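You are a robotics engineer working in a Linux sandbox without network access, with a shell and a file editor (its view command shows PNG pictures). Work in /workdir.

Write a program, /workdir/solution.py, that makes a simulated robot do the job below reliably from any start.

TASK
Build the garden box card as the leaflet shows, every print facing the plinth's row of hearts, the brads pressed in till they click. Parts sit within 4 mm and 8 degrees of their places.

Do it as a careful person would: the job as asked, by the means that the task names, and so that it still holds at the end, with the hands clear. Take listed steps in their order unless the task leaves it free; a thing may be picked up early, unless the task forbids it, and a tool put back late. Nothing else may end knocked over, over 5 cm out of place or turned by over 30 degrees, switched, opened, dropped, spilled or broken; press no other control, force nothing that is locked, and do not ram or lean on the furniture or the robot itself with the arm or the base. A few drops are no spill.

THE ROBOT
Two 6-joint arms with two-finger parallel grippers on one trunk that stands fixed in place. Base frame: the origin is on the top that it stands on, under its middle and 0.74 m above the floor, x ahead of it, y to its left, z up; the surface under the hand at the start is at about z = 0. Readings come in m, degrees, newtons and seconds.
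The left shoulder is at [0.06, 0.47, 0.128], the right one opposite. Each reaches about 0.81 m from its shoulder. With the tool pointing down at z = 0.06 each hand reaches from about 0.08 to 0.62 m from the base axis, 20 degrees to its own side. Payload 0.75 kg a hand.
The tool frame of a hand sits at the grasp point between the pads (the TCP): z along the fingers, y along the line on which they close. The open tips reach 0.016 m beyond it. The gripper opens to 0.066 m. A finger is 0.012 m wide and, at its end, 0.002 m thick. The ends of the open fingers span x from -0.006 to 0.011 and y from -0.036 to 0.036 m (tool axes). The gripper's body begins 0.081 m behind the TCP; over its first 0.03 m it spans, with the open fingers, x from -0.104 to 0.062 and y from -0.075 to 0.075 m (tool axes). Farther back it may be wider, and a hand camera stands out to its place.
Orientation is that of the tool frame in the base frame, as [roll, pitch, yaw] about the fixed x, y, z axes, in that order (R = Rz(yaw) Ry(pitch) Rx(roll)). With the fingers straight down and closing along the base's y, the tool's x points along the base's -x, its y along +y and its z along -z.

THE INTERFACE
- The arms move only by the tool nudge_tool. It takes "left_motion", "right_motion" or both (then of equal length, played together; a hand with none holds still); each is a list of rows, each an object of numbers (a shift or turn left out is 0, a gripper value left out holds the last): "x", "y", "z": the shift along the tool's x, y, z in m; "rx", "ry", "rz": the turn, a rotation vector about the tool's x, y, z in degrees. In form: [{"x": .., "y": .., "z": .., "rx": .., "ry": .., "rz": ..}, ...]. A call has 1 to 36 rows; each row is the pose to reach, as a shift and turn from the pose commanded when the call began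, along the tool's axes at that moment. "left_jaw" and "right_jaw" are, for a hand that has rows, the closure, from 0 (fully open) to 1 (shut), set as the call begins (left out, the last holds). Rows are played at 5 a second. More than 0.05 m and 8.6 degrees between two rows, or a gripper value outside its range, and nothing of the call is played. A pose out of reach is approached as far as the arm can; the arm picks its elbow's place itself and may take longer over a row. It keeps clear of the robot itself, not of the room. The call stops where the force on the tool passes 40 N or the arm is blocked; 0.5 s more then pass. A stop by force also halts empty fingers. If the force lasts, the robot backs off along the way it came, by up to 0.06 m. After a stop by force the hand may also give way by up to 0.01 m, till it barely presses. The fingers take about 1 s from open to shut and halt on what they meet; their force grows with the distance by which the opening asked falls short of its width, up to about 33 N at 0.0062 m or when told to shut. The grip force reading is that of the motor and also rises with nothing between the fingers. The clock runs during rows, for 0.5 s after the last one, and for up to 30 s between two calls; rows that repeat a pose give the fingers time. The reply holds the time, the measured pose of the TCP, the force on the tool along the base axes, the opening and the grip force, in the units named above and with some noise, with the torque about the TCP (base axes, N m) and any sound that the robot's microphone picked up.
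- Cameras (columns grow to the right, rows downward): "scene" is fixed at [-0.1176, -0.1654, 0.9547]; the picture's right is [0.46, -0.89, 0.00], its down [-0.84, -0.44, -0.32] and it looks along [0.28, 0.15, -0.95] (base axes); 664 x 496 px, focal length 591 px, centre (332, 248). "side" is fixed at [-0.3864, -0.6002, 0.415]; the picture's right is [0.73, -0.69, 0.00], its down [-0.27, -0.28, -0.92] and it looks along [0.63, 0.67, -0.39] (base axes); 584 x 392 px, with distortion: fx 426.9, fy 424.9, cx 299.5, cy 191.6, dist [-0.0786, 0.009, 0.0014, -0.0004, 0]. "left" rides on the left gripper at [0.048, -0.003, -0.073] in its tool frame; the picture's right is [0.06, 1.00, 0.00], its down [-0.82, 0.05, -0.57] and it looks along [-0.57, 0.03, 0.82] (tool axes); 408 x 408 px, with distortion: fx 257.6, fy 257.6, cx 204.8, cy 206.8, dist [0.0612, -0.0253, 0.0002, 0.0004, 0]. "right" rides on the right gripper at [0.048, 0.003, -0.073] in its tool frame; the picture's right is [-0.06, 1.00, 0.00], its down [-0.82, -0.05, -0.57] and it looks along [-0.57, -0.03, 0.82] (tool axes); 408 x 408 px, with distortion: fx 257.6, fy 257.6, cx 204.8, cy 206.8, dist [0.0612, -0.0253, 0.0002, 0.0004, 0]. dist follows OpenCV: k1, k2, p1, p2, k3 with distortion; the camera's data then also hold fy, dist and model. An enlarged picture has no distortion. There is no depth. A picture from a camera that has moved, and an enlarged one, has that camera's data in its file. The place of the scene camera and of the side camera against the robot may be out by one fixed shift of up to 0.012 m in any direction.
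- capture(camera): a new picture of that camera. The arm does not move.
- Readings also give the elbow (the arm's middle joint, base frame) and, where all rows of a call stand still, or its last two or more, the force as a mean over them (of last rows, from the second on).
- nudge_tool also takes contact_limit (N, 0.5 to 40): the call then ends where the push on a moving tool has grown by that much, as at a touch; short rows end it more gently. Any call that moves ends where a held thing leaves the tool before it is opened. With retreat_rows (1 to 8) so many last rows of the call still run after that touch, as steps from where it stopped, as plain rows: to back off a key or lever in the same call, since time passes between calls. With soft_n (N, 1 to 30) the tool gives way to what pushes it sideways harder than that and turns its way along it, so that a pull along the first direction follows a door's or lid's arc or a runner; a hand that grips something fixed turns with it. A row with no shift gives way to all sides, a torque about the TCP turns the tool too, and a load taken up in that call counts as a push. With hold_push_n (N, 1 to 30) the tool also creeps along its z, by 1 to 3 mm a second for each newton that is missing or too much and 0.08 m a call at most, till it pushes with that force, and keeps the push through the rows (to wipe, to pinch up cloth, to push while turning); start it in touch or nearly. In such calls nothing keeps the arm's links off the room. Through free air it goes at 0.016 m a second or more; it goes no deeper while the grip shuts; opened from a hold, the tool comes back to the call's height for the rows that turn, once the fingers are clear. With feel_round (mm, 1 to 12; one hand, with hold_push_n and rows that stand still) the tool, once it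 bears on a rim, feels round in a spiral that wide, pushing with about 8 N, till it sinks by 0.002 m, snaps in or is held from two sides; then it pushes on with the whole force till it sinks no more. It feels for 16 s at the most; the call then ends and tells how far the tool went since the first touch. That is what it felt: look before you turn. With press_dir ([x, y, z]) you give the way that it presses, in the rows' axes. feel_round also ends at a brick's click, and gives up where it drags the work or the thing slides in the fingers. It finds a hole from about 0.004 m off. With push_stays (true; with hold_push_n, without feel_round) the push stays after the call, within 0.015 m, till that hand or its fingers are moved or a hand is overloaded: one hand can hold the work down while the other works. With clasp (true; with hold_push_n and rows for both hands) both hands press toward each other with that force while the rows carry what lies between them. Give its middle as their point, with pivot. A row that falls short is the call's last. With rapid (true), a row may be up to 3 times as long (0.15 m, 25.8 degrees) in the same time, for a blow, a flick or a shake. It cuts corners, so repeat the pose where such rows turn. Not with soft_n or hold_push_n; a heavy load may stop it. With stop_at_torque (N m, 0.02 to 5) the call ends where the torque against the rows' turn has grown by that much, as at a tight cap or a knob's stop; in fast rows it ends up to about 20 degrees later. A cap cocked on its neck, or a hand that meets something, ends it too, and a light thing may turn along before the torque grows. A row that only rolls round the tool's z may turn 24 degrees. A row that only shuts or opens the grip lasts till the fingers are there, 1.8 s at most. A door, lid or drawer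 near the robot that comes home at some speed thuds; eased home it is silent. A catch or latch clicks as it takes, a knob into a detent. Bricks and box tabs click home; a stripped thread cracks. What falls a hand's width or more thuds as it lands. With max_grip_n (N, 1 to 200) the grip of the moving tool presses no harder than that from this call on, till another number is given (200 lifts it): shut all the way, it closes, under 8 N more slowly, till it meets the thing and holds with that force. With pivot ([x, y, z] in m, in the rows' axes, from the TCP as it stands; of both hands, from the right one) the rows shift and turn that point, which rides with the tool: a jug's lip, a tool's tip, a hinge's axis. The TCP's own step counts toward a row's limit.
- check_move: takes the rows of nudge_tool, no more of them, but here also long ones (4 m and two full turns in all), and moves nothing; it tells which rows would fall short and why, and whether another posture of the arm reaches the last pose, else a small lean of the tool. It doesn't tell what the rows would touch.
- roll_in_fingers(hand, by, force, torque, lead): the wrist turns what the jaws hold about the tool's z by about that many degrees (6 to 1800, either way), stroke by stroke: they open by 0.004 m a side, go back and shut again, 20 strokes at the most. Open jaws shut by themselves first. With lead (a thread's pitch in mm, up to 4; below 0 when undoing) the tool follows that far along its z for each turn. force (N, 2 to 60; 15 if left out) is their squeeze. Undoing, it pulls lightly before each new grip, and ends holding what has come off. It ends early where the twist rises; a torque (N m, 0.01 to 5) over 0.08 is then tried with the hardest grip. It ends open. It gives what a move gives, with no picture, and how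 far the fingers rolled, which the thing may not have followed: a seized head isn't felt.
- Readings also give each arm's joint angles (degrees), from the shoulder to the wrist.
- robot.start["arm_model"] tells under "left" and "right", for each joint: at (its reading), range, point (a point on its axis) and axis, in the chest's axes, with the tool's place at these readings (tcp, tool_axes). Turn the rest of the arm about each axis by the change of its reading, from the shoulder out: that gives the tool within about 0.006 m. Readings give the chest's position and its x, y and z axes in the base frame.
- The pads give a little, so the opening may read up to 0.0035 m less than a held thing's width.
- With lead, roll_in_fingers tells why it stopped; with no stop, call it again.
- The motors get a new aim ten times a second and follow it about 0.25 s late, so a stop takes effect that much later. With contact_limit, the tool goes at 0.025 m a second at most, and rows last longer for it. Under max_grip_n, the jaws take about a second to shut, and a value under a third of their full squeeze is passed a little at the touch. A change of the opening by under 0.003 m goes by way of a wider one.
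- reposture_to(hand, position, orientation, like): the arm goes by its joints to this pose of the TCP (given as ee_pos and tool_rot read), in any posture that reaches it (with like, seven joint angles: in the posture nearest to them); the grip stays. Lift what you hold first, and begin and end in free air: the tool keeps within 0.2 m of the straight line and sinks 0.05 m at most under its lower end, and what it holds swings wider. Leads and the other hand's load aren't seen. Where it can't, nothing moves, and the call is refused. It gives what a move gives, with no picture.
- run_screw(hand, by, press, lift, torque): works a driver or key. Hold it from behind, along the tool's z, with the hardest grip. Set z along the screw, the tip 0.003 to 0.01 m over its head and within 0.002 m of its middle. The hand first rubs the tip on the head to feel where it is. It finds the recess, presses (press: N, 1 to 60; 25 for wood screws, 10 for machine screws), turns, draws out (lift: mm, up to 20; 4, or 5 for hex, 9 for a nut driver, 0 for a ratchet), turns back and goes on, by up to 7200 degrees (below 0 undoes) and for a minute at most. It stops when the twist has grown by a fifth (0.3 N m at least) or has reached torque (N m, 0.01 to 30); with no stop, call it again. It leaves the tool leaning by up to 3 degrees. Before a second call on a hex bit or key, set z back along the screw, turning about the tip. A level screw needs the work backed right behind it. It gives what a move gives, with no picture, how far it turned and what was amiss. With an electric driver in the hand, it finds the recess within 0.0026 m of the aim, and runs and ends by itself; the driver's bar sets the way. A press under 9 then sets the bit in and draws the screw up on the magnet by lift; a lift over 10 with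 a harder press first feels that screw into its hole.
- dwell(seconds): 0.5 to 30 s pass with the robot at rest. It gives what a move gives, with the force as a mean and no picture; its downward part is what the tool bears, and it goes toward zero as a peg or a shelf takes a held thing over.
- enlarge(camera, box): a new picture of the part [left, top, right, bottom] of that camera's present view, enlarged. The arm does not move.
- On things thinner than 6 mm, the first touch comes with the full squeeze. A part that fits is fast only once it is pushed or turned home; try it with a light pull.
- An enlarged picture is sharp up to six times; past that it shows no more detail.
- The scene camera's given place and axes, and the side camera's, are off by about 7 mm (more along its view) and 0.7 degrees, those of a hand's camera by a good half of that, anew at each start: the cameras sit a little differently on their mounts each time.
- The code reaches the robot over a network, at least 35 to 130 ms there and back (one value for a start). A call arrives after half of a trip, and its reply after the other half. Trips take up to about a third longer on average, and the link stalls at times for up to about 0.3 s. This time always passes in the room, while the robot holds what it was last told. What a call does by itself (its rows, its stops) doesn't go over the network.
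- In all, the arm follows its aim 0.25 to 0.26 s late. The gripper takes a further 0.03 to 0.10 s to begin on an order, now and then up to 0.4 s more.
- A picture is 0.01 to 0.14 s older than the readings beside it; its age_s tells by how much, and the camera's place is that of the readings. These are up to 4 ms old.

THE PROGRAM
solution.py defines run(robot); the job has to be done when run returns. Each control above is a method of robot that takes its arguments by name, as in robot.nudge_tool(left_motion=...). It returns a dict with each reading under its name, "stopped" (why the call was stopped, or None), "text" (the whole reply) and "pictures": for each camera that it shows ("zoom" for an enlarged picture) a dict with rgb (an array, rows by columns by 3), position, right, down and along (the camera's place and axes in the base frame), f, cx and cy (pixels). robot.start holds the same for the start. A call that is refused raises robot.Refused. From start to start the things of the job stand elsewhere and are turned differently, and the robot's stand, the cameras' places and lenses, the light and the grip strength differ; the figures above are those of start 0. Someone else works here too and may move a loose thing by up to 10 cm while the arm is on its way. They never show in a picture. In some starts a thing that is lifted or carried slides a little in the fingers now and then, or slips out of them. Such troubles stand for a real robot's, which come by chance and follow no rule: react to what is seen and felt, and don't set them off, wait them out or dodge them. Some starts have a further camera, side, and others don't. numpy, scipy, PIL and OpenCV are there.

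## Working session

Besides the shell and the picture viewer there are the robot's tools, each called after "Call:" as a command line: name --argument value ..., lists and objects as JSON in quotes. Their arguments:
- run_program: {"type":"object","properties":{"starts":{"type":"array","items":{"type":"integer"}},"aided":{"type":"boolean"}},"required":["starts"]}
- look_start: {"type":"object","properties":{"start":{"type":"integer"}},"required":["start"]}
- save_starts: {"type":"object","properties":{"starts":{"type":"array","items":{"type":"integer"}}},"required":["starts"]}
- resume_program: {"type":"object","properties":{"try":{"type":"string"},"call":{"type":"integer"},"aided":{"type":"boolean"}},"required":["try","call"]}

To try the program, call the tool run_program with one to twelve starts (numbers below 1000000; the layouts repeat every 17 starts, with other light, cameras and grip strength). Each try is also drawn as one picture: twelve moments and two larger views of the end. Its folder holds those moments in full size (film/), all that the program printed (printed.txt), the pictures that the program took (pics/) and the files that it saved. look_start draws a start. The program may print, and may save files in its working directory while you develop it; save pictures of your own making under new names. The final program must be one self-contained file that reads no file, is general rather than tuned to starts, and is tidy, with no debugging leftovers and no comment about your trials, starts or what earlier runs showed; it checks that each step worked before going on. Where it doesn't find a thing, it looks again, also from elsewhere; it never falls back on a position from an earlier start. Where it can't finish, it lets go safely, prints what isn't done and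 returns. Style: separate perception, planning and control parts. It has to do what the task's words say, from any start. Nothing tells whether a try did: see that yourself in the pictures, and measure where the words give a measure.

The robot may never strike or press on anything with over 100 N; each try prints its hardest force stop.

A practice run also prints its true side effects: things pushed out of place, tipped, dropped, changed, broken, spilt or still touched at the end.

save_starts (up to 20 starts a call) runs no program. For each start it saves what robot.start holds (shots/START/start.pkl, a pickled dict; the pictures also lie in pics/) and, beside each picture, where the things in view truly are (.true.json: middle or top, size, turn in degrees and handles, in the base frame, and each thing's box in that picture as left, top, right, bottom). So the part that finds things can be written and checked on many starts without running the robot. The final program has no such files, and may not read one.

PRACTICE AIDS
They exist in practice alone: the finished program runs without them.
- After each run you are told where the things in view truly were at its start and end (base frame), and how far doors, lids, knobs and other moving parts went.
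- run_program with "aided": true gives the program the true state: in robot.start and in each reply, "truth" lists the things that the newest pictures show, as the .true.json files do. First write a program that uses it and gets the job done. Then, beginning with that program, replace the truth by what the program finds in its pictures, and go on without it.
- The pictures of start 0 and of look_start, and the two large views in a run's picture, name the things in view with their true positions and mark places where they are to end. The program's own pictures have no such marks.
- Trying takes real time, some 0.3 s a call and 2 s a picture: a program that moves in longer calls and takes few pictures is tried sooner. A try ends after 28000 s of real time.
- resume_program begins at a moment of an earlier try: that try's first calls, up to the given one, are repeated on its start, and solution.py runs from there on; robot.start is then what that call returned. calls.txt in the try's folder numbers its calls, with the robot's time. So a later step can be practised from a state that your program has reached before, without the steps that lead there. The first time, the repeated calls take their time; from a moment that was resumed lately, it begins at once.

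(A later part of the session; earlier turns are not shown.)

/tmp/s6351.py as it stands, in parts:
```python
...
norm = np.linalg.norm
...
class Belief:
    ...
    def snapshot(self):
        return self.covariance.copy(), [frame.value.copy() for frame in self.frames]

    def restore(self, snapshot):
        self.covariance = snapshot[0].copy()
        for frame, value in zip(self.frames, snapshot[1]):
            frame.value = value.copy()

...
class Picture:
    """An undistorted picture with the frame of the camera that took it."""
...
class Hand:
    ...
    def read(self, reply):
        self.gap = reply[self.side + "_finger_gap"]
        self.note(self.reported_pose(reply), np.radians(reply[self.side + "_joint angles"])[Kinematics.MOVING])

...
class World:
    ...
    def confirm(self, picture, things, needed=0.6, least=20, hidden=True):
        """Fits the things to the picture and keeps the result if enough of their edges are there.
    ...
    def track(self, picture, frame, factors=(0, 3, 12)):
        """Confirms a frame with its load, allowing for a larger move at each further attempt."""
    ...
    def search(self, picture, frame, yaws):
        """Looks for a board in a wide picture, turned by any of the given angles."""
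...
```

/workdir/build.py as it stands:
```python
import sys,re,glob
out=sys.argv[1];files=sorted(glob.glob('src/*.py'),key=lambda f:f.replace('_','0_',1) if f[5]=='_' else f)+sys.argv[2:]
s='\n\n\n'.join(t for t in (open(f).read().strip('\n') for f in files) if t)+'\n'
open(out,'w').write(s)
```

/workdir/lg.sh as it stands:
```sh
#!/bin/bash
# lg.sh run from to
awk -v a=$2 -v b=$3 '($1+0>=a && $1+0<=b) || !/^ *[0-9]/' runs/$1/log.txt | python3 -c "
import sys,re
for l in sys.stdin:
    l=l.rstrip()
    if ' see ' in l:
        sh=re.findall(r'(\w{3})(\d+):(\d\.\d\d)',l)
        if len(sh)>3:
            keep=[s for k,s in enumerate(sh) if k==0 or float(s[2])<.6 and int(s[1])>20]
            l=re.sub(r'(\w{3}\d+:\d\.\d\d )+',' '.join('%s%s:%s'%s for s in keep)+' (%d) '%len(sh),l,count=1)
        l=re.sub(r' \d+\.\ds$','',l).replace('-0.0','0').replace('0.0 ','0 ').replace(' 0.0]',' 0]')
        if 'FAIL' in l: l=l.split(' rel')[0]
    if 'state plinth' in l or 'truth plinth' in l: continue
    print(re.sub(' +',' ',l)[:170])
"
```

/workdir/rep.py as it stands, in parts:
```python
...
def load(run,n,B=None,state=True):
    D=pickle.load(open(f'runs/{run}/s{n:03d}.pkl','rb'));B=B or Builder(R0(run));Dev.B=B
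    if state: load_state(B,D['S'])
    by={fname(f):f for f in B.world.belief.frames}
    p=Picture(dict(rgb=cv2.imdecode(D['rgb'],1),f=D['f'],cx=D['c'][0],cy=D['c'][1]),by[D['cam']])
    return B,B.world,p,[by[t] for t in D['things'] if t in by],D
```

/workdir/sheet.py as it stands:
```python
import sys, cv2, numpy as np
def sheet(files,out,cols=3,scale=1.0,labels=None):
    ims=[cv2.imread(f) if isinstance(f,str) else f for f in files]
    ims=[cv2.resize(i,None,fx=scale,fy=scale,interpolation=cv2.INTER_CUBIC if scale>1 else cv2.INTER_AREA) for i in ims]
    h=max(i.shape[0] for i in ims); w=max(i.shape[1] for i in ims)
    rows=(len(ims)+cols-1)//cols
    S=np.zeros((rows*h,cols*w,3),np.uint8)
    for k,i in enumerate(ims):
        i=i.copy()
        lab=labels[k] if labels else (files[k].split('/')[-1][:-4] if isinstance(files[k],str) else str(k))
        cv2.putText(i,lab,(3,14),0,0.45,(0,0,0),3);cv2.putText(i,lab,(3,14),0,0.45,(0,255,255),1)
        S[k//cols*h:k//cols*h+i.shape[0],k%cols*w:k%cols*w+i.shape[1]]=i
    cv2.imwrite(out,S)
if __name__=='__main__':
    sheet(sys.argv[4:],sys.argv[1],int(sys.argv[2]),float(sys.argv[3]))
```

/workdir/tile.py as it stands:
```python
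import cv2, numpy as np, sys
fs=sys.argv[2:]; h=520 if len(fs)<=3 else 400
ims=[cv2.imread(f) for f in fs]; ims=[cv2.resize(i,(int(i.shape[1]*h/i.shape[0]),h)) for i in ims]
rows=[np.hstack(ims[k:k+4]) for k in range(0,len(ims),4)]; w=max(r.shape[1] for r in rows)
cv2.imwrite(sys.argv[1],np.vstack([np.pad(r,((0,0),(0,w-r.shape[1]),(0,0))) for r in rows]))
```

Call:
run_program --starts '[6,7,8,9,11,12]' --aided true

```text
start 6: the program ran to its end; ended at 926 s after 581 calls; force stops 0; side effects: none; picture: runs/022_start6/film.png
truly, at the start (base frame, m): slotted plinth middle [0.169, 0.024, 0.009], turned -72.0 degrees; sky panel middle [0.17, 0.259, 0.065], turned -89.0 degrees; tree cut-out middle [0.25, -0.256, 0.057], turned -85.0 degrees; cloud cut-out middle [0.256, -0.326, 0.058], turned -85.0 degrees; sun cut-out middle [0.244, -0.186, 0.062], turned -85.0 degrees; hill strip middle [0.13, 0.258, 0.038], turned -89.0 degrees; pink flower cut-out middle [0.198, -0.286, 0.041], turned -85.0 degrees; orange flower cut-out middle [0.203, -0.338, 0.044], turned -85.0 degrees; butterfly cut-out middle [0.194, -0.234, 0.047], turned -85.0 degrees; red flower cut-out middle [0.19, -0.182, 0.039], turned -85.0 degrees; meadow strip middle [0.088, 0.257, 0.028], turned -89.0 degrees; hello banner middle [0.046, 0.257, 0.022], turned -89.0 degrees; dotted side wall middle [0.214, 0.259, 0.071], turned -89.0 degrees; dotted side wall middle [0.256, 0.26, 0.071], turned -89.0 degrees; roof strip middle [0.111, -0.267, 0.03], turned -85.0 degrees; pink brad middle [0.293, -0.293, 0.009], turned -11.0 degrees
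truly, at the end (base frame, m): slotted plinth middle [0.189, 0.058, 0.009], turned -89.0 degrees; sky panel middle [0.244, 0.06, 0.063], turned -89.0 degrees; tree cut-out middle [0.221, 0.104, 0.055], turned -89.0 degrees; cloud cut-out middle [0.221, 0.059, 0.056], turned -88.0 degrees; sun cut-out middle [0.223, 0.015, 0.06], turned -89.0 degrees; hill strip middle [0.2, 0.059, 0.036], turned -89.0 degrees; pink flower cut-out middle [0.176, 0.109, 0.039], turned -88.0 degrees; orange flower cut-out middle [0.177, 0.075, 0.042], turned -88.0 degrees; butterfly cut-out middle [0.178, 0.041, 0.045], turned -88.0 degrees; red flower cut-out middle [0.179, 0.007, 0.037], turned -88.0 degrees; meadow strip middle [0.156, 0.058, 0.026], turned -89.0 degrees; hello banner middle [0.133, 0.057, 0.02], turned -89.0 degrees; dotted side wall middle [0.187, 0.132, 0.069], turned -179.0 degrees; dotted side wall middle [0.191, -0.016, 0.069], turned -179.0 degrees; roof strip middle [0.189, 0.058, 0.128], turned 92.0 degrees; pink brad middle [0.19, 0.013, 0.131], turned 80.0 degrees
FAILED brad 2 LinAlgError('SVD did not converge')
end 581 926 1114

start 7: the program ran to its end; ended at 766 s after 494 calls; force stops 0; side effects: none; picture: runs/022_start7/film.png
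truly, at the start (base frame, m): slotted plinth middle [0.201, 0.049, 0.009], turned 141.0 degrees; sky panel middle [0.162, 0.258, 0.065], turned -93.0 degrees; tree cut-out middle [0.249, -0.268, 0.057], turned -88.0 degrees; cloud cut-out middle [0.251, -0.338, 0.058], turned -88.0 degrees; sun cut-out middle [0.246, -0.198, 0.062], turned -88.0 degrees; hill strip middle [0.122, 0.26, 0.038], turned -93.0 degrees; pink flower cut-out middle [0.196, -0.296, 0.041], turned -88.0 degrees; orange flower cut-out middle [0.198, -0.348, 0.044], turned -88.0 degrees; butterfly cut-out middle [0.194, -0.244, 0.047], turned -88.0 degrees; red flower cut-out middle [0.192, -0.192, 0.039], turned -88.0 degrees; meadow strip middle [0.08, 0.262, 0.028], turned -93.0 degrees; hello banner middle [0.038, 0.265, 0.022], turned -93.0 degrees; dotted side wall middle [0.206, 0.256, 0.071], turned -93.0 degrees; dotted side wall middle [0.248, 0.253, 0.071], turned -93.0 degrees; roof strip middle [0.109, -0.273, 0.03], turned -88.0 degrees; pink brad middle [0.222, -0.112, 0.009], turned -76.0 degrees
truly, at the end (base frame, m): slotted plinth middle [0.187, 0.063, 0.009], turned -91.0 degrees; sky panel middle [0.244, 0.062, 0.063], turned -91.0 degrees; tree cut-out middle [0.221, 0.106, 0.055], turned -91.0 degrees; cloud cut-out middle [0.22, 0.062, 0.056], turned -91.0 degrees; sun cut-out middle [0.22, 0.018, 0.06], turned -90.0 degrees; hill strip middle [0.199, 0.062, 0.036], turned -91.0 degrees; pink flower cut-out middle [0.177, 0.113, 0.039], turned -90.0 degrees; orange flower cut-out middle [0.176, 0.08, 0.042], turned -91.0 degrees; butterfly cut-out middle [0.174, 0.042, 0.046], turned -90.0 degrees; red flower cut-out middle [0.176, 0.012, 0.037], turned -91.0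 degrees; meadow strip middle [0.154, 0.063, 0.026], turned -91.0 degrees; hello banner middle [0.132, 0.063, 0.02], turned -91.0 degrees; dotted side wall middle [0.188, 0.137, 0.069], turned 179.0 degrees; dotted side wall middle [0.022, 0.213, 0.021], turned -172.0 degrees; roof strip middle [0.109, -0.273, 0.03], turned -88.0 degrees; pink brad middle [0.222, -0.112, 0.009], turned -76.0 degrees
FAILED right wall Trouble('the right wall cannot be seen from any side')
end 494 766 885

start 8: the program ran to its end; ended at 863 s after 551 calls; force stops 0; side effects: none; picture: runs/022_start8/film.png
truly, at the start (base frame, m): slotted plinth middle [0.196, 0.044, 0.009], turned -152.0 degrees; sky panel middle [0.17, 0.265, 0.065], turned -90.0 degrees; tree cut-out middle [0.254, -0.255, 0.057], turned -90.0 degrees; cloud cut-out middle [0.254, -0.325, 0.058], turned -90.0 degrees; sun cut-out middle [0.254, -0.185, 0.062], turned -90.0 degrees; hill strip middle [0.129, 0.265, 0.038], turned -90.0 degrees; pink flower cut-out middle [0.2, -0.281, 0.041], turned -90.0 degrees; orange flower cut-out middle [0.2, -0.333, 0.044], turned -90.0 degrees; butterfly cut-out middle [0.2, -0.229, 0.047], turned -90.0 degrees; red flower cut-out middle [0.2, -0.177, 0.039], turned -90.0 degrees; meadow strip middle [0.087, 0.265, 0.028], turned -90.0 degrees; hello banner middle [0.045, 0.265, 0.022], turned -90.0 degrees; dotted side wall middle [0.213, 0.265, 0.071], turned -90.0 degrees; dotted side wall middle [0.255, 0.265, 0.071], turned -90.0 degrees; roof strip middle [0.114, -0.255, 0.03], turned -90.0 degrees; pink brad middle [-0.022, -0.175, 0.009], turned -68.0 degrees
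truly, at the end (base frame, m): slotted plinth middle [0.182, 0.059, 0.009], turned -91.0 degrees; sky panel middle [0.236, 0.058, 0.063], turned -91.0 degrees; tree cut-out middle [0.213, 0.102, 0.055], turned -91.0 degrees; cloud cut-out middle [0.215, 0.058, 0.056], turned -90.0 degrees; sun cut-out middle [0.214, 0.014, 0.06], turned -91.0 degrees; hill strip middle [0.192, 0.059, 0.036], turned -91.0 degrees; pink flower cut-out middle [0.171, 0.11, 0.039], turned -92.0 degrees; orange flower cut-out middle [0.171, 0.075, 0.042], turned -90.0 degrees; butterfly cut-out middle [0.17, 0.041, 0.045], turned -91.0 degrees; red flower cut-out middle [0.17, 0.007, 0.037], turned -91.0 degrees; meadow strip middle [0.148, 0.059, 0.026], turned -91.0 degrees; hello banner middle [0.126, 0.06, 0.02], turned -91.0 degrees; dotted side wall middle [0.182, 0.133, 0.069], turned 179.0 degrees; dotted side wall middle [0.18, -0.016, 0.069], turned 179.0 degrees; roof strip middle [0.182, 0.059, 0.128], turned 89.0 degrees; pink brad middle [0.182, 0.014, 0.131], turned -118.0 degrees
FAILED brad 1 LinAlgError('SVD did not converge')
end 551 863 1027

start 9: the program ran to its end; ended at 1021 s after 641 calls; force stops 0; side effects: none; picture: runs/022_start9/film.png
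truly, at the start (base frame, m): slotted plinth middle [0.222, 0.046, 0.009], turned -171.0 degrees; sky panel middle [0.15, 0.261, 0.065], turned -89.0 degrees; tree cut-out middle [0.254, -0.255, 0.057], turned -90.0 degrees; cloud cut-out middle [0.254, -0.325, 0.058], turned -90.0 degrees; sun cut-out middle [0.254, -0.185, 0.062], turned -90.0 degrees; hill strip middle [0.11, 0.26, 0.038], turned -89.0 degrees; pink flower cut-out middle [0.2, -0.281, 0.041], turned -90.0 degrees; orange flower cut-out middle [0.2, -0.333, 0.044], turned -90.0 degrees; butterfly cut-out middle [0.2, -0.229, 0.047], turned -90.0 degrees; red flower cut-out middle [0.2, -0.177, 0.039], turned -90.0 degrees; meadow strip middle [0.068, 0.259, 0.028], turned -89.0 degrees; hello banner middle [0.026, 0.258, 0.022], turned -89.0 degrees; dotted side wall middle [0.194, 0.262, 0.071], turned -89.0 degrees; dotted side wall middle [0.236, 0.263, 0.071], turned -89.0 degrees; roof strip middle [0.114, -0.255, 0.03], turned -90.0 degrees; pink brad middle [0.308, -0.121, 0.009], turned 56.0 degrees
truly, at the end (base frame, m): slotted plinth middle [0.188, 0.061, 0.009], turned -90.0 degrees; sky panel middle [0.243, 0.062, 0.063], turned -90.0 degrees; tree cut-out middle [0.219, 0.105, 0.055], turned -90.0 degrees; cloud cut-out middle [0.221, 0.061, 0.056], turned -89.0 degrees; sun cut-out middle [0.222, 0.017, 0.06], turned -90.0 degrees; hill strip middle [0.199, 0.062, 0.036], turned -90.0 degrees; pink flower cut-out middle [0.177, 0.112, 0.039], turned -90.0 degrees; orange flower cut-out middle [0.177, 0.078, 0.042], turned -90.0 degrees; butterfly cut-out middle [0.177, 0.044, 0.045], turned -90.0 degrees; red flower cut-out middle [0.178, 0.01, 0.037], turned -90.0 degrees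; meadow strip middle [0.155, 0.061, 0.026], turned -90.0 degrees; hello banner middle [0.134, 0.061, 0.02], turned -90.0 degrees; dotted side wall middle [0.188, 0.135, 0.069], turned -180.0 degrees; dotted side wall middle [0.189, -0.013, 0.069], turned -180.0 degrees; roof strip middle [0.188, 0.061, 0.128], turned 91.0 degrees; pink brad middle [0.188, 0.016, 0.131], turned -172.0 degrees
end 641 1021 1225

start 11: the program ran to its end; ended at 875 s after 537 calls; force stops 0; side effects: none; picture: runs/022_start11/film.png
truly, at the start (base frame, m): slotted plinth middle [0.212, 0.033, 0.009], turned 144.0 degrees; sky panel middle [0.168, 0.271, 0.065], turned -87.0 degrees; tree cut-out middle [0.256, -0.26, 0.057], turned -88.0 degrees; cloud cut-out middle [0.259, -0.33, 0.058], turned -88.0 degrees; sun cut-out middle [0.254, -0.19, 0.062], turned -88.0 degrees; hill strip middle [0.128, 0.269, 0.038], turned -87.0 degrees; pink flower cut-out middle [0.203, -0.288, 0.041], turned -88.0 degrees; orange flower cut-out middle [0.205, -0.34, 0.044], turned -88.0 degrees; butterfly cut-out middle [0.201, -0.236, 0.047], turned -88.0 degrees; red flower cut-out middle [0.2, -0.184, 0.039], turned -88.0 degrees; meadow strip middle [0.086, 0.266, 0.028], turned -87.0 degrees; hello banner middle [0.044, 0.264, 0.022], turned -87.0 degrees; dotted side wall middle [0.212, 0.274, 0.071], turned -87.0 degrees; dotted side wall middle [0.254, 0.276, 0.071], turned -87.0 degrees; roof strip middle [0.116, -0.265, 0.03], turned -88.0 degrees; pink brad middle [0.315, -0.163, 0.009], turned 114.0 degrees
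truly, at the end (base frame, m): slotted plinth middle [0.194, 0.06, 0.009], turned -91.0 degrees; sky panel middle [0.249, 0.059, 0.063], turned -91.0 degrees; tree cut-out middle [0.227, 0.103, 0.055], turned -91.0 degrees; cloud cut-out middle [0.229, 0.059, 0.056], turned -91.0 degrees; sun cut-out middle [0.226, 0.015, 0.06], turned -91.0 degrees; hill strip middle [0.205, 0.059, 0.036], turned -91.0 degrees; pink flower cut-out middle [0.184, 0.11, 0.039], turned -91.0 degrees; orange flower cut-out middle [0.183, 0.076, 0.042], turned -90.0 degrees; butterfly cut-out middle [0.182, 0.042, 0.045], turned -91.0 degrees; red flower cut-out middle [0.182, 0.008, 0.037], turned -92.0 degrees; meadow strip middle [0.161, 0.06, 0.026], turned -91.0 degrees; hello banner middle [0.139, 0.061, 0.02], turned -91.0 degrees; dotted side wall middle [0.195, 0.134, 0.069], turned 179.0 degrees; dotted side wall middle [0.192, -0.014, 0.069], turned 179.0 degrees; roof strip middle [0.117, -0.263, 0.03], turned -89.0 degrees; pink brad middle [0.315, -0.163, 0.009], turned 114.0 degrees
FAILED roof Lost('the plinth is not where it was')
end 537 875 1052

start 12: the program ran to its end; ended at 359 s after 217 calls; force stops 0; side effects: none; picture: runs/022_start12/film.png
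truly, at the start (base frame, m): slotted plinth middle [0.207, 0.023, 0.009], turned 39.0 degrees; sky panel middle [0.173, 0.25, 0.065], turned -88.0 degrees; tree cut-out middle [0.254, -0.255, 0.057], turned -90.0 degrees; cloud cut-out middle [0.254, -0.325, 0.058], turned -90.0 degrees; sun cut-out middle [0.254, -0.185, 0.062], turned -90.0 degrees; hill strip middle [0.133, 0.249, 0.038], turned -88.0 degrees; pink flower cut-out middle [0.2, -0.281, 0.041], turned -90.0 degrees; orange flower cut-out middle [0.2, -0.333, 0.044], turned -90.0 degrees; butterfly cut-out middle [0.2, -0.229, 0.047], turned -90.0 degrees; red flower cut-out middle [0.2, -0.177, 0.039], turned -90.0 degrees; meadow strip middle [0.091, 0.247, 0.028], turned -88.0 degrees; hello banner middle [0.049, 0.246, 0.022], turned -88.0 degrees; dotted side wall middle [0.217, 0.252, 0.071], turned -88.0 degrees; dotted side wall middle [0.258, 0.253, 0.071], turned -88.0 degrees; roof strip middle [0.114, -0.255, 0.03], turned -90.0 degrees; pink brad middle [0.284, -0.395, 0.009], turned -24.0 degrees
truly, at the end (base frame, m): slotted plinth middle [0.193, 0.062, 0.009], turned -89.0 degrees; sky panel middle [0.25, 0.064, 0.063], turned -89.0 degrees; tree cut-out middle [0.223, 0.107, 0.055], turned -89.0 degrees; cloud cut-out middle [0.226, 0.062, 0.056], turned -88.0 degrees; sun cut-out middle [0.227, 0.019, 0.06], turned -89.0 degrees; hill strip middle [0.179, 0.191, 0.021], turned -89.0 degrees; pink flower cut-out middle [0.2, -0.281, 0.041], turned -90.0 degrees; orange flower cut-out middle [0.2, -0.333, 0.044], turned -90.0 degrees; butterfly cut-out middle [0.2, -0.229, 0.047], turned -90.0 degrees; red flower cut-out middle [0.2, -0.177, 0.039], turned -90.0 degrees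; meadow strip middle [0.091, 0.247, 0.028], turned -88.0 degrees; hello banner middle [0.049, 0.246, 0.022], turned -88.0 degrees; dotted side wall middle [0.217, 0.252, 0.071], turned -88.0 degrees; dotted side wall middle [0.258, 0.253, 0.071], turned -88.0 degrees; roof strip middle [0.114, -0.255, 0.03], turned -90.0 degrees; pink brad middle [0.284, -0.395, 0.009], turned -24.0 degrees
FAILED hill Trouble('the hill has slipped out of the fingers')
end 217 359 392
```

```bash
cd /workdir; python3 an.py 022_start | cut -c1-330
```

```text
##### runs/022_start11/log.txt
   114 cloud 42 calls, fails 1 grips 1.8 tries 2 [0.1 0.1 0.1 -1.5 -0.0 -0.0]
   156 sun 32 calls, fails 1 grips 1.3 tries 1 [0.2 -0.1 0.1 -0.1 0.1 -0.2]
   218 pink flower 48 calls, fails 3 grips 1.3 tries 3 [0.3 -0.2 0.2 0.2 -0.1 0.3]
   266 orange flower 30 calls, fails 1 grips 1.2 tries 1 [0.2 -0.1 0.2 0.7 -0.1 0.5]
   327 red flower 29 calls, fails 1 grips 1.3 tries 1 [0.4 -0.1 0.2 -1.4 0.0 0.1]
   356 meadow 32 calls, fails 1 grips 1.6 tries 1 [0.1 0.0 -0.0 0.4 -0.1 -0.4]
   445 right wall 30 calls, fails 1 grips 1.6 tries 1 [-0.4 -0.1 -0.3 0.3 0.3 -0.2]
   475 roof 59 calls, fails 15 grips 51.0 tries -1 [330.6 53.4 129.7 -0.3 -5.2 -9.2] 492 LOST plinth 500 LOST plinth 508 LOST plinth 516 LOST plinth <run_path>.Lost: the plinth is not where it was
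   ok findi:9 calib:11 calib:11 turni:22 sky:28 tree:33 hill:30 butte:31 banne:28 left :29
##### runs/022_start12/log.txt
   189 hill 25 calls, fails 0 grips 1.4   203 STOPPED stopped in row 9 (left hand): the held thing left the tool; the commanded pose <run_path>.Trouble: the hill has slipped out of the fingers
   ok findi:9 calib:11 calib:11 turni:28 sky:33 tree:30 cloud:34 sun:33
##### runs/022_start6/log.txt
   302 red flower 32 calls, fails 1 grips 1.3 tries 1 [0.2 -0.1 0.2 -0.3 0.0 0.9]
   449 roof 51 calls, fails 4 grips 51.0 tries 3 [-0.4 0.3 0.1 0.4 -0.1 -0.0]
   500 brad 1 41 calls, fails 4 grips 16.5 sights 2 snaps 1 right angle 10 at [287.2 -293.0 8.1] axis [-0.  0.  1.] hole 45 spin 0 0.6s [-0.4 0.5 -0.1 0.2 0.0 0.1]
   541 brad 2 37 calls, fails 3 grips 16.0 sights 2 snaps 1 right angle 10 at [308.1 -209.7 8.8] axis [ 0. -0.  1.] hole 0 spin -19 0.7s [-1.4 0.2 -0.1 0.2 0.0 0.4] raise LinAlgError("SVD did not converge") numpy.linalg.LinAlgError: SVD did not converge
   ok findi:9 calib:11 calib:11 turni:20 sky:30 tree:32 cloud:30 sun:30 hill:31 pink :33 orang:33 butte:32 meado:31 banne:28 left :27 right:29
##### runs/022_start7/log.txt
   123 cloud 36 calls, fails 1 grips 1.8 tries 1 [0.2 -0.2 0.1 0.4 0.0 0.1]
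   221 pink flower 44 calls, fails 1 grips 1.5 tries 2 [0.2 -0.2 0.1 0.5 -0.0 0.4]
   461 right wall 30 calls, fails 9 grips 1.8   <run_path>.Trouble: the right wall cannot be seen from any side 485 STOPPED stopped in row 13 (left hand): the held thing left the tool; the commanded pos
   ok findi:9 calib:11 calib:12 turni:25 sky:33 tree:33 sun:37 hill:25 orang:31 butte:37 red f:30 meado:31 banne:36 left :31
##### runs/022_start8/log.txt
   0 finding the things 9 calls, fails 1 grips  
   149 sun 28 calls, fails 1 grips 1.1 tries 1 [0.2 -0.0 0.0 -0.1 0.1 -0.1]
   303 red flower 31 calls, fails 1 grips 1.1 tries 1 [0.3 -0.0 0.1 -0.8 0.0 0.2]
   431 right wall 34 calls, fails 1 grips 1.5 tries 1 [0.0 -0.2 0.1 -0.1 -0.0 -0.1]
   465 roof 42 calls, fails 3 grips 50.8 tries 3 [-0.6 0.6 -0.0 0.3 -0.0 -0.1]
   507 brad 1 41 calls, fails 0 grips 16.5 sights 2 snaps 1 right angle 0 at [-14.5 -174.9 7.6] axis [0. 0. 1.] hole 45 spin 40 0.1s [-1.3 0.4 -0.1 0.1 -0.0 0.0] raise LinAlgError("SVD did not converge") numpy.linalg.LinAlgError: SVD did not converge
   ok calib:11 calib:12 turni:21 sky:27 tree:35 cloud:34 hill:27 pink :33 orang:32 butte:34 meado:32 banne:31 left :34
##### runs/022_start9/log.txt
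   348 meadow 32 calls, fails 4 grips 1.3 tries 1 [0.3 -0.4 0.1 -0.7 0.0 -0.0]
   410 left wall 33 calls, fails 1 grips 1.6 tries 1 [0.2 -0.2 -0.0 -0.2 0.1 -0.0]
   443 right wall 29 calls, fails 2 grips 1.6 tries 1 [-0.2 -0.1 -0.0 -1.6 0.1 -0.1]
   472 roof 37 calls, fails 3 grips 51.0 tries 2 [-0.1 -0.5 0.1 0.7 -0.0 0.3]
   509 brad 1 42 calls, fails 3 grips 16.4 sights 2 snaps 1 right angle 0 at [312.6 -119.2 7.9] axis [0. 0. 1.] hole 45 spin -140 0.2s [-0.3 -0.6 -0.0 0.7 -0.0 0.3]
   551 brad 2 42 calls, fails 0 grips 16.1 sights 2 snaps 1 right angle -20 at [326.8 -293.8 7.3] axis [-0.  0.  1.] hole 0 spin 119 0.7s [-0.7 -1.5 -0.0 0.6 -0.0 0.1]
   593 brad 3 41 calls, fails 1 grips 16.4 sights 2 snaps 1 right angle -35 at [299.1 -250.0 7.4] axis [-0.  0.  1.] hole -45 spin 119 1.8s [-0.4 -1.5 -0.0 0.6 -0.1 -0.0]
   634 checking the card 6 calls, fails 0 grips tries 0 [-0.1 -1.2 0.1 0.7 -0.2 -0.1]
   ok findi:9 calib:11 calib:12 turni:24 sky:29 tree:31 cloud:35 sun:32 hill:28 pink :36 orang:34 butte:36 red f:31 banne:30 clear:1
```

```bash
cd /workdir && tail -32 runs/022_start8/log.txt | cut -c1-170 | grep -v "~~\|\^\^"; ./lg.sh 022_start11 475 502 | head -40
```

```text
  File "solution.py", line 1901, in look
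    self.lookout.see(self.arm, self.lookout.world.plinth)
  File "solution.py", line 1806, in see
    if not world.track(picture, thing):
  File "solution.py", line 858, in track
    shares = self.confirm(picture, self.with_load(frame), 0.65 if factor else 0.6)
  File "solution.py", line 2396, in confirm
    r = _confirm(s, picture, things, needed, least, hidden); Dev.n += 1
  File "solution.py", line 844, in confirm
    results = self.matcher.match(picture, things, self.hands.values() if hidden else [])
  File "solution.py", line 2392, in match
    Dev.res = _match(s, *a); return Dev.res
  File "solution.py", line 667, in match
    state = state + reach * self.scan(picture, edges, root * reach)[0]
  File "solution.py", line 626, in scan
    _, sizes, modes = np.linalg.svd(motion.reshape(-1, root.shape[1]), full_matrices=False)
    u, s, vh = gufunc(a, signature=signature)
    raise LinAlgError("SVD did not converge")
numpy.linalg.LinAlgError: SVD did not converge

 544   gap left [66.0] [65.8] 0.1
 545   touch left err [1.0 1.0 -0.2] F [0.5, 0.6, -2.8] gap 0.0658
 547   gap right [33.3] [33.2] 0.0
 548   touch right err [-0.6 -0.1 -0.4] F [-1.3, -4.4, -1.6] gap 0.0332
 475 see 171 right -> plinth OK pli65:1.00 mea73:0.58 tre121:0.50 (13) rel [0.6 0 -0.1 0 0 0] own [0.7 0 0 0 0 0]
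 475 see 172 right -> left wall OK lef168:0.75 rel [0 -0.1 0.1 -0.6 0 0] own [0 -0.1 0.1 -0.6 0 0]
 475 see 173 right -> right wall OK rig269:0.79 rel [0 0 -0.1 0.3 0 0] own [0 0 0 0.3 0 0]
 475 offset right wall [-0.4 -0.1 -0.3 0.3 0.3 -0.2]
 475 == roof sim 712 real 839
 475 offset roof [325.7 -69.8 -99.0 0.1 0.0 3.3]
 477 see 174 right -> right rack OK rig195:0.98 roo188:0.96 rel [-0.3 0.2 0.7 0.1 0 0] own [-0.2 -0.1 0 0 0 0]
 480 see 175 right -> right rack OK rig55:0.93 roo132:0.99 rel [0.5 -0.3 0.2 -0.1 0 0.1] own [0.3 -0.2 0.1 0 0 0.1]
 481 settle right 0 [0.2 -0.0 -1.6] -> [0.2 -0.0 -1.6]
 482 settle right 0 [0.2 -0.2 -0.6] -> [0.2 -0.2 -0.6]
 484 gap right [0.0] [51.0] 28.6
 485 touch right err [0.4 0.4 -1.3] F [0.0, 0.2, -2.6] gap 0.051
 488 see 176 left -> plinth OK pli23:0.87 ban39:0.59 mea90:0.56 (14) rel [-0.2 0.2 -0.5 -0.1 0.1 -0.1] own [0 0.2 0 0 0 0]
 488 see 177 left -> left wall OK lef104:0.87 rel [0 0 -0.1 -0.1 -0.1 0] own [0 0 -0.1 -0.1 -0.1 0]
 488 see 178 left -> right wall OK rig202:0.99 rel [0 -0.1 0 0.2 -0.1 0] own [0 0 0 0.2 0 0]
 488 offset roof [323.0 -69.9 -77.1 -0.9 1.0 -177.0]
 492 see 179 right -> plinth FAIL sky44:0.50
 492 see 180 right -> plinth FAIL sky44:0.59
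 492 see 181 right -> plinth FAIL sky44:0.55
 492 LOST plinth
 495 see 182 scene -> plinth OK pli66:1.00 tre167:0.59 (14) rel [-0.1 0.4 0.1 0 0 0] own [-0.1 0.4 0 0 0 0]
 495 offset roof [328.6 50.6 129.4 0.1 -4.9 -9.2]
 497 see 183 left -> plinth OK pli29:0.93 ban52:0.56 (14) rel [0.3 -0.2 -0.3 -0.1 0 -0.1] own [0.1 0 0 0 0 0]
 497 see 184 left -> left wall OK lef106:0.86 rel [0 0 0 -0.1 0 0] own [0 0 0 -0.1 0 0]
 497 see 185 left -> right wall OK rig196:0.99 rel [0 0 0 0.2 0 0] own [0 0 0 0.2 0 0]
 497 offset roof [329.8 50.0 128.8 -0.1 -5.0 -9.2]
 500 see 186 right -> plinth FAIL sky43:0.49
 500 see 187 right -> plinth FAIL sky42:0.45
 500 see 188 right -> plinth FAIL sky42:0.50
 500 LOST plinth
 File "solution.py", line 2467, in run
 try: step(); status(B)
 ~~~~^^
 File "solution.py", line 2321, in <lambda>
 yield "roof", lambda: self.insist(self.build_roof)
 ~~~~~~~~~~~^^^^^^^^^^^^^^^^^
 File "solution.py", line 1936, in insist
 return step(*arguments)
 File "solution.py", line 2206, in build_roof
 self.lookout.see(arm, world.plinth, roof)
```

```bash
cd /workdir && ./lg.sh 022_start12 196 206 | head -12;  ./lg.sh 022_start7 472 491 | head -24; grep -n "nudge\|left the tool" runs/022_start12/calls.txt | sed -n '1,2p'; sed -n '200,206p' runs/022_start12/calls.txt | cut -c1-200; python3 tile.py /tmp/a.png runs/022_start12/film/11*.png runs/022_start7/film/11*.png runs/022_start11/film/11*.png
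```

```text
 196 settle left 0 [-0.3 -0.2 0.0] -> [-0.3 -0.2 0.0]
 198 gap left [0.0] [1.4] 20.9
 199 touch left err [-0.4 1.3 -0.9] F [-1.0, -0.2, -2.7] gap 0.0014
 202 see 64 right -> plinth OK pli573:0.96 (5) rel [-0.2 0.1 0.9 0 0 -0.1] own [0.1 -0.2 0 0 0 -0.1]
 203 STOPPED stopped in row 9 (left hand): the held thing left the tool; the commanded pose is now the measured one
 203 Traceback (most recent call last):
 File "solution.py", line 1931, in insist
 return step(*arguments)
 File "solution.py", line 2140, in build_card
 self.seat_card(arm, card)
 ~~~~~~~~~~~~~~^^^^^^^^^^^
 File "solution.py", line 2117, in seat_card
 474 see 148 right -> plinth OK pli157:0.99 (13) rel [0.2 0.3 -1.1 -0.1 -0.2 0] own [-0.1 0.1 0 0 0 0]
 474 see 149 right -> left wall OK lef118:0.94 rel [0 -0.1 0.1 -0.4 0 0] own [0 -0.1 0 -0.4 0 0]
 478 see 150 right -> plinth OK pli101:0.60 (11) rel [0 -0.1 -0.1 0 0 0] own [0 0 0 0 0 0]
 478 see 151 right -> right wall FAIL rig217:0.47
 478 see 152 right -> right wall FAIL rig216:0.45
 478 see 153 right -> right wall FAIL rig205:0.51
 478 see 154 right -> left wall OK lef117:0.99 rel [0 -0.1 0.1 -0.3 0 0] own [0 -0.1 0 -0.3 0 0]
 480 see 155 right -> plinth OK pli101:0.45 (11) rel [0.5 0.1 -0.4 0 0 -0.1] own [0 0 0 0 0 0]
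 480 see 156 right -> right wall FAIL rig205:0.41
 480 see 157 right -> right wall FAIL rig206:0.56
 480 see 158 right -> right wall FAIL rig206:0.55
 480 see 159 right -> left wall OK lef124:0.85 rel [0 0 0 -0.7 0 0] own [0 0 0 -0.7 0 0]
 482 see 160 right -> plinth OK pli104:0.55 sky39:0.51 (10) rel [0.7 0.3 -0.7 -0.1 -0.1 -0.1] own [0 0.1 0 0 0 0]
 482 see 161 right -> right wall FAIL rig226:0.45
 482 see 162 right -> right wall FAIL rig223:0.41
 482 see 163 right -> right wall FAIL rig216:0.60
 482 see 164 right -> left wall OK lef148:0.95 rel [0 -0.1 0.1 -0.6 0 0] own [0 0 0.1 -0.6 0 0]
 482 Traceback (most recent call last):
 File "solution.py", line 2467, in run
 try: step(); status(B)
 ~~~~^^
 File "solution.py", line 2320, in <lambda>
 yield name, lambda name=name: self.insist(self.build_card, world.cards[name])
 ~~~~~~~~~~~^^^^^^^^^^^^^^^^^^^^^^^^^^^^^^^^^^^^
2:2 5.0 s nudge_tool
4:4 9.8 s nudge_tool
200 324.3 s nudge_tool
201 329.3 s nudge_tool
202 329.4 s enlarge
203 332.3 s nudge_tool
204 333.2 s reposture_to
205 334.8 s nudge_tool
206 335.9 s nudge_tool
```

View /tmp/a.png

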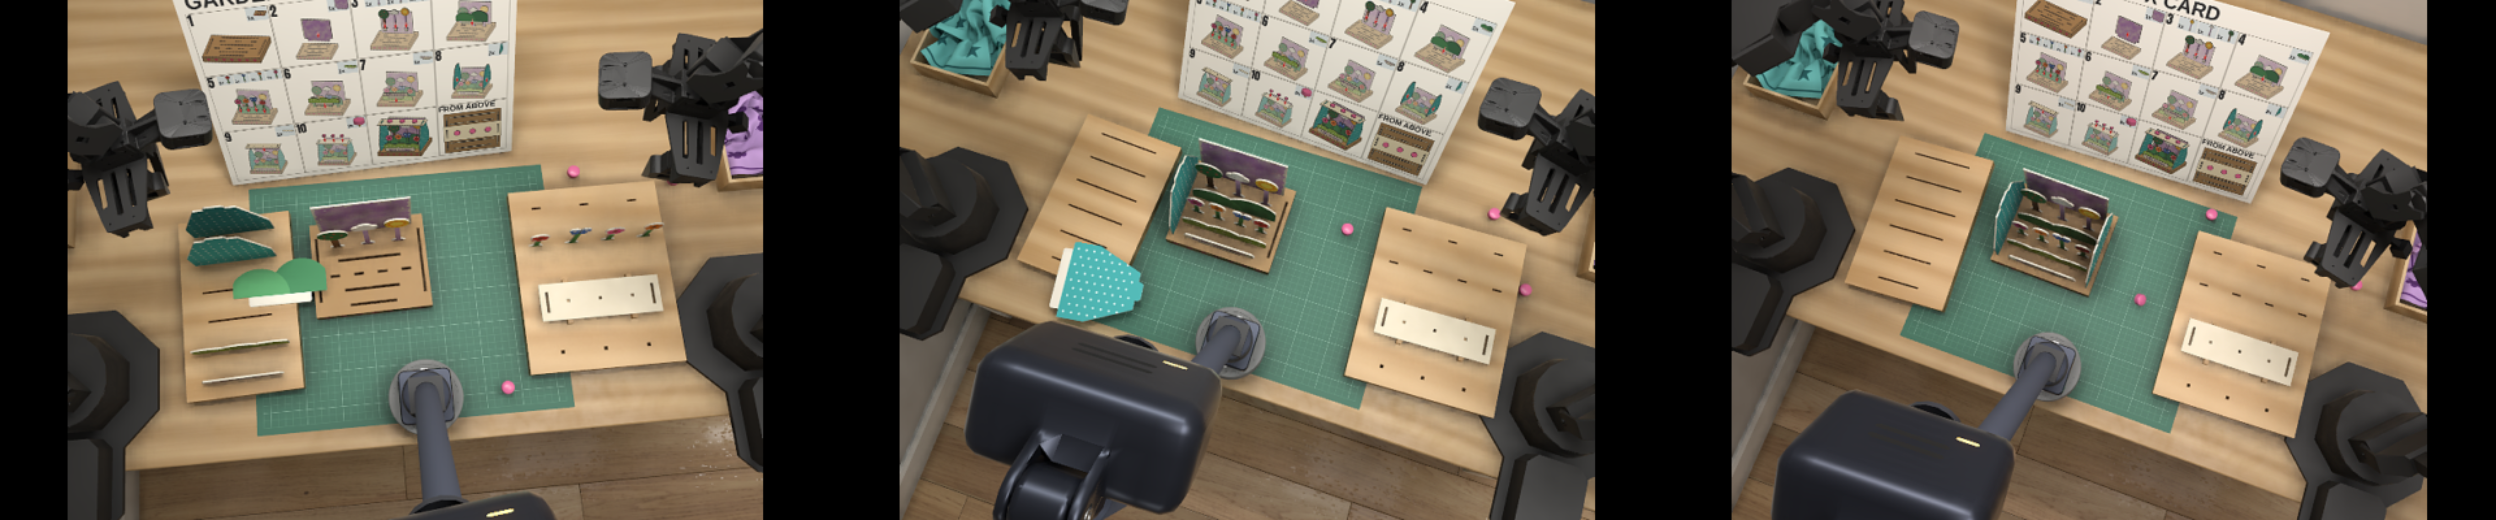

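```bash
cd /workdir && python3 tile.py /tmp/a.png runs/022_start7/o151.jpg runs/022_start7/o163.jpg runs/022_start11/o179.jpg; ./lg.sh 022_start7 461 474; grep -B3 "Traceback" runs/022_start8/log.txt | cut -c1-200;  grep -B3 "Traceback" runs/022_start6/log.txt | cut -c1-200; cat runs/022_start8/printed.txt | head
```

```text
 461 see 144 right -> plinth OK pli120:0.81 (13) rel [-0.1 -0.4 0 0 0 0] own [-0.1 -0.4 0 0 0 0]
 461 see 145 right -> left wall OK lef142:0.92 rel [0 -0.2 0 -0.4 0.1 0.1] own [0 -0.1 0 -0.4 0.1 0.1]
 461 offset left wall [-0.1 -0.4 -0.1 -0.4 0.2 -0.3]
 461 == right wall sim 695 real 789
 463 see 146 left -> left rack OK lef264:1.00 rig253:1.00 rel [0.2 0.1 0 0 0 0] own [0.1 0.2 0 0 0 0]
 463 plan right wall left [0.0 -0.0 103.0] tilt 0.0 early 0
 466 see 147 left -> left rack OK lef247:1.00 rig74:0.97 rel [-0.3 -1.1 0.4 -0.1 0 0] own [-0.1 -0.5 0 0 0 0]
 467 settle left 0 [0.8 -0.3 -0.6] -> [0.8 -0.3 -0.6]
 468 settle left 0 [-0.2 0.2 0.2] -> [-0.2 0.2 0.2]
 470 gap left [0.0] [1.8] 20.8
 471 touch left err [0.5 0.9 0.8] F [0.8, -0.1, -2.2] gap 0.0018
 474 see 148 right -> plinth OK pli157:0.99 (13) rel [0.2 0.3 -1.1 -0.1 -0.2 0] own [-0.1 0.1 0 0 0 0]
 474 see 149 right -> left wall OK lef118:0.94 rel [0 -0.1 0.1 -0.4 0 0] own [0 -0.1 0 -0.4 0 0]
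 File "solution.py", line 2467, in run
 try: step(); status(B)
 ~~~~^^
 File "solution.py", line 2320, in <lambda>
 yield name, lambda name=name: self.insist(self.build_card, world.cards[name])
 ~~~~~~~~~~~^^^^^^^^^^^^^^^^^^^^^^^^^^^^^^^^^^^^
 File "solution.py", line 1931, in insist
 return step(*arguments)
 File "solution.py", line 2140, in build_card
 self.seat_card(arm, card)
 ~~~~~~~~~~~~~~^^^^^^^^^^^
 File "solution.py", line 2119, in seat_card
 along, height, across = self.try_slot(arm, card, watch, aside)
 ~~~~~~~~~~~~~^^^^^^^^^^^^^^^^^^^^^^^^^
 File "solution.py", line 2094, in try_slot
 watch.measure(plinth)
 ~~~~~~~~~~~~~^^^^^^^^
 File "solution.py", line 1907, in measure
 self.move_on()
 ~~~~~~~~~~~~^^
 File "solution.py", line 1888, in move_on
 raise Trouble("the " + self.part.name + " cannot be seen from any side")
<run_path>.Trouble: the right wall cannot be seen from any side

 539   settle right 1 [-1.3 0.0 -0.0] -> [-0.5 -0.2 -0.2]
 540   gap right [25.0] [25.3] 0.0
 541   touch right err [-0.1 -0.4 -1.7] F [0.1, -3.9, -2.7] gap 0.0253
 543 Traceback (most recent call last):
 569   settle right 3 [-1.4 -0.0 0.0] -> [-0.8 0.2 0.1]
 570   gap right [25.0] [25.3] 0.0
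 571   touch right err [-0.6 -0.1 0.9] F [-1.3, -5.2, -1.1] gap 0.0253
 573 Traceback (most recent call last):
FAILED brad 1 LinAlgError('SVD did not converge')
end 551 863 1027
```

View /tmp/a.png

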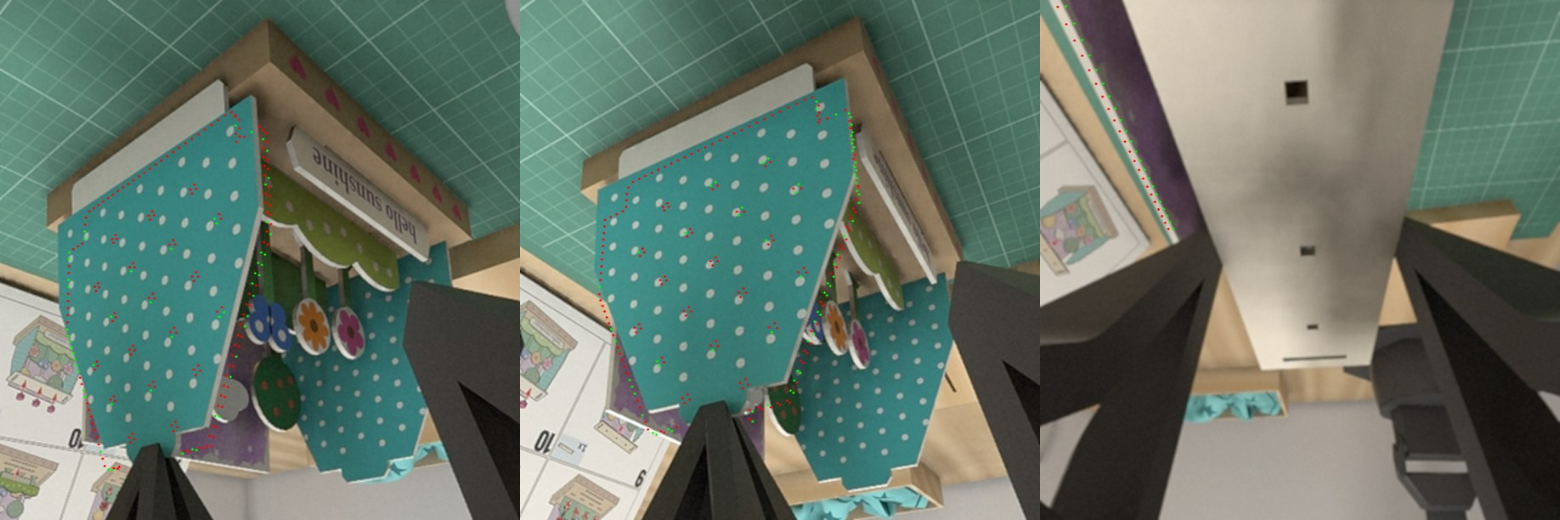

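```bash
cd /workdir && cat > slips.py <<'EOF'
import re,glob,sys,numpy as np
for f in sorted(sum([glob.glob('runs/%s*/log.txt'%p) for p in sys.argv[1:]],[])):
    L=open(f).read().split('\n'); name=None; held=False; out=[]; force=None
    for i,l in enumerate(L):
        if ' == ' in l: name=re.search('== (.*) sim',l).group(1); held=False
        m=re.search(r'gap (\w+) \[0.0\] \[.*\] (\S+)',l)
        if m: held=True; first=True; force=(m.group(1),m.group(2))
        elif re.search(r'gap \w+ \[(6|25|62).0\]',l): held=False
        m=re.search(r'see (\d+) \w+ -> (.*?) (OK|FAIL) (\S*).* own \[(.*?)\]',l)
        if m and held and m.group(2)==name and m.group(3)=='OK':
            o=np.array(m.group(5).split(),float)
            if np.linalg.norm(o[:3])>(3.2 if first else 2.5) or abs(o[3:]).max()>3.5: out.append('%s#%s%s %s'%(name,m.group(1),'*'*first,o))
            first=False
        if 'left the tool' in l: out.append('OUT '+name)
    print(f[5:17],*out,sep='\n    ')
EOF
python3 slips.py 017 019 022
```

```text
017_start0/l
    pink flower#97 [ 2.6 -0.5 -0.   0.  -0.   2.5]
    brad 1#250 [ 0.4 -0.   0.1  0.1 -3.9 -0. ]
017_start10/
    roof#170* [-1.3 -0.4 -5.4 -0.4 -1.7 -0.2]
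017_start3/l
017_start4/l
    brad 1#212 [0.3 0.2 0.7 0.4 4.1 0. ]
    brad 1#214 [ 1.2  0.  -0.7 -0.1 -9.3  0. ]
019_start1/l
    right wall#166* [-0.1 -3.9  0.1  0.1  0.3  0.3]
    brad 3#277 [ 0.1  0.  -0.5  0.  -5.6 -0. ]
019_start2/l
019_start3/l
019_start5/l
    pink flower#104 [ 2.6 -0.5 -0.   0.  -0.   2.6]
019_start6/l
022_start11/
    cloud#47 [ 2.7  0.2 -0.   0.  -0.   2.1]
022_start12/
    OUT hill
    OUT hill
022_start6/l
    brad 1#216 [ 0.3 -0.  -1.5  0.1 -6.  -0. ]
022_start7/l
    pink flower#77 [ 3.2 -1.4  0.   0.1 -0.2  3.5]
    pink flower#79 [ 2.6 -1.8  0.   0.2 -0.2  3.2]
    OUT right wall
022_start8/l
022_start9/l
    meadow#116* [-1.1 -4.1  0.2 -0.7  0.8  2. ]
    brad 1#208 [ 0.4  0.2  0.6  0.7 -3.6  0. ]
```

```bash
cd /workdir && cat rep.py; python3 - <<'EOF'
import pickle,numpy as np
for r in ('022_start8','022_start6'):
    S=pickle.load(open('runs/%s/ck_end.pkl'%r,'rb')); C=S['cov']
    print(np.isfinite(C).all(), abs(C).max(), np.linalg.eigvalsh(C)[[0,-1]], [n for n,p,v in S['frames'] if not np.isfinite(v).all()], (abs(C[C!=0])).min())
EOF
ls runs/022_start8/pics | tail -4; ls runs/022_start8/s*.pkl | tail -3
```

```text
import sys,os,pickle
os.system('python3 build.py /tmp/r%d.py dev.py'%os.getpid());exec(compile(open('/tmp/r%d.py'%os.getpid()).read(),'/tmp/r%d.py'%os.getpid(),'exec'))
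from sheet import sheet
Dev.quiet=True;Dev.out=sys.stdout
class R0:
    Refused=Exception
    def __init__(s,run): s.start=pickle.load(open(f'runs/{run}/start.pkl','rb'))
def load(run,n,B=None,state=True):
    D=pickle.load(open(f'runs/{run}/s{n:03d}.pkl','rb'));B=B or Builder(R0(run));Dev.B=B
    if state: load_state(B,D['S'])
    by={fname(f):f for f in B.world.belief.frames}
    p=Picture(dict(rgb=cv2.imdecode(D['rgb'],1),f=D['f'],cx=D['c'][0],cy=D['c'][1]),by[D['cam']])
    return B,B.world,p,[by[t] for t in D['things'] if t in by],D
True 0.0006028671585177825 [-1.71737705e-25  6.02945562e-04] [] 5.94876363690677e-31
True 0.000776671614032728 [-1.86833848e-25  8.92003058e-04] [] 6.399957628158268e-33
588_zoom.json
588_zoom.png
593_zoom.json
593_zoom.png
runs/022_start8/s216.pkl
runs/022_start8/s217.pkl
runs/022_start8/start.pkl
```

```bash
cd /workdir && cat > /tmp/q.py <<'EOF'
exec(open('rep.py').read())
import json
run='022_start8'
B,W,p,things,D=load(run,217)
W.confirm(p,things)
J=[];f=open('runs/%s/joints.pkl'%run,'rb')
while True:
    try: J.append(pickle.load(f))
    except EOFError: break
j=[x for x in J if x['side']=='right' and x['call']<=542][-1]; W.hands['right'].joints.reading=j['q']; W.hands['right'].gap=.0253
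d=json.load(open('runs/%s/pics/593_zoom.json'%run)); d['rgb']=cv2.imread('runs/%s/pics/593_zoom.png'%run)[...,::-1].copy()
p=Picture(d,W.hands['left'].camera)
osvd=np.linalg.svd
def svd(a,**k):
    print(a.shape,np.isfinite(a).all(),abs(a).max()); return osvd(a,**k)
np.linalg.svd=svd
for k in range(3):
    b=W.belief.snapshot(); print(W.track(p,W.plinth) is not None); W.belief.restore(b)
EOF
python3 /tmp/q.py 2>&1 | tail | cut -c1-200
```

```text
   0   see 2 left -> plinth OK mea27:0.93 hil31:0.87 sky76:1.00 lef68:0.38 rig137:0.98 red105:0.84 but105:0.87 pin16:0.69 ora50:0.92 sun77:0.88 tre24:0.83 clo99:0.94 roo150:0.73 bra88:0.85 rel [0.2 0.
True
(440, 176) True 0.5008761470913379
(440, 176) True 0.12530312381061245
   0   see 3 left -> plinth OK mea27:0.93 hil31:0.87 sky76:1.00 lef68:0.38 rig137:0.98 red105:0.84 but105:0.87 pin16:0.69 ora50:0.92 sun77:0.88 tre24:0.83 clo99:0.94 roo150:0.73 bra88:0.86 rel [0.2 0.
True
(440, 176) True 0.5012608885579144
(440, 176) True 0.12519827355258734
   0   see 4 left -> plinth OK mea27:0.93 hil31:0.87 sky76:1.00 lef68:0.38 rig137:0.98 red105:0.84 but105:0.87 pin16:0.69 ora50:0.92 sun77:0.88 tre24:0.83 clo99:0.94 roo150:0.73 bra88:0.84 rel [0.2 0.
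True
```

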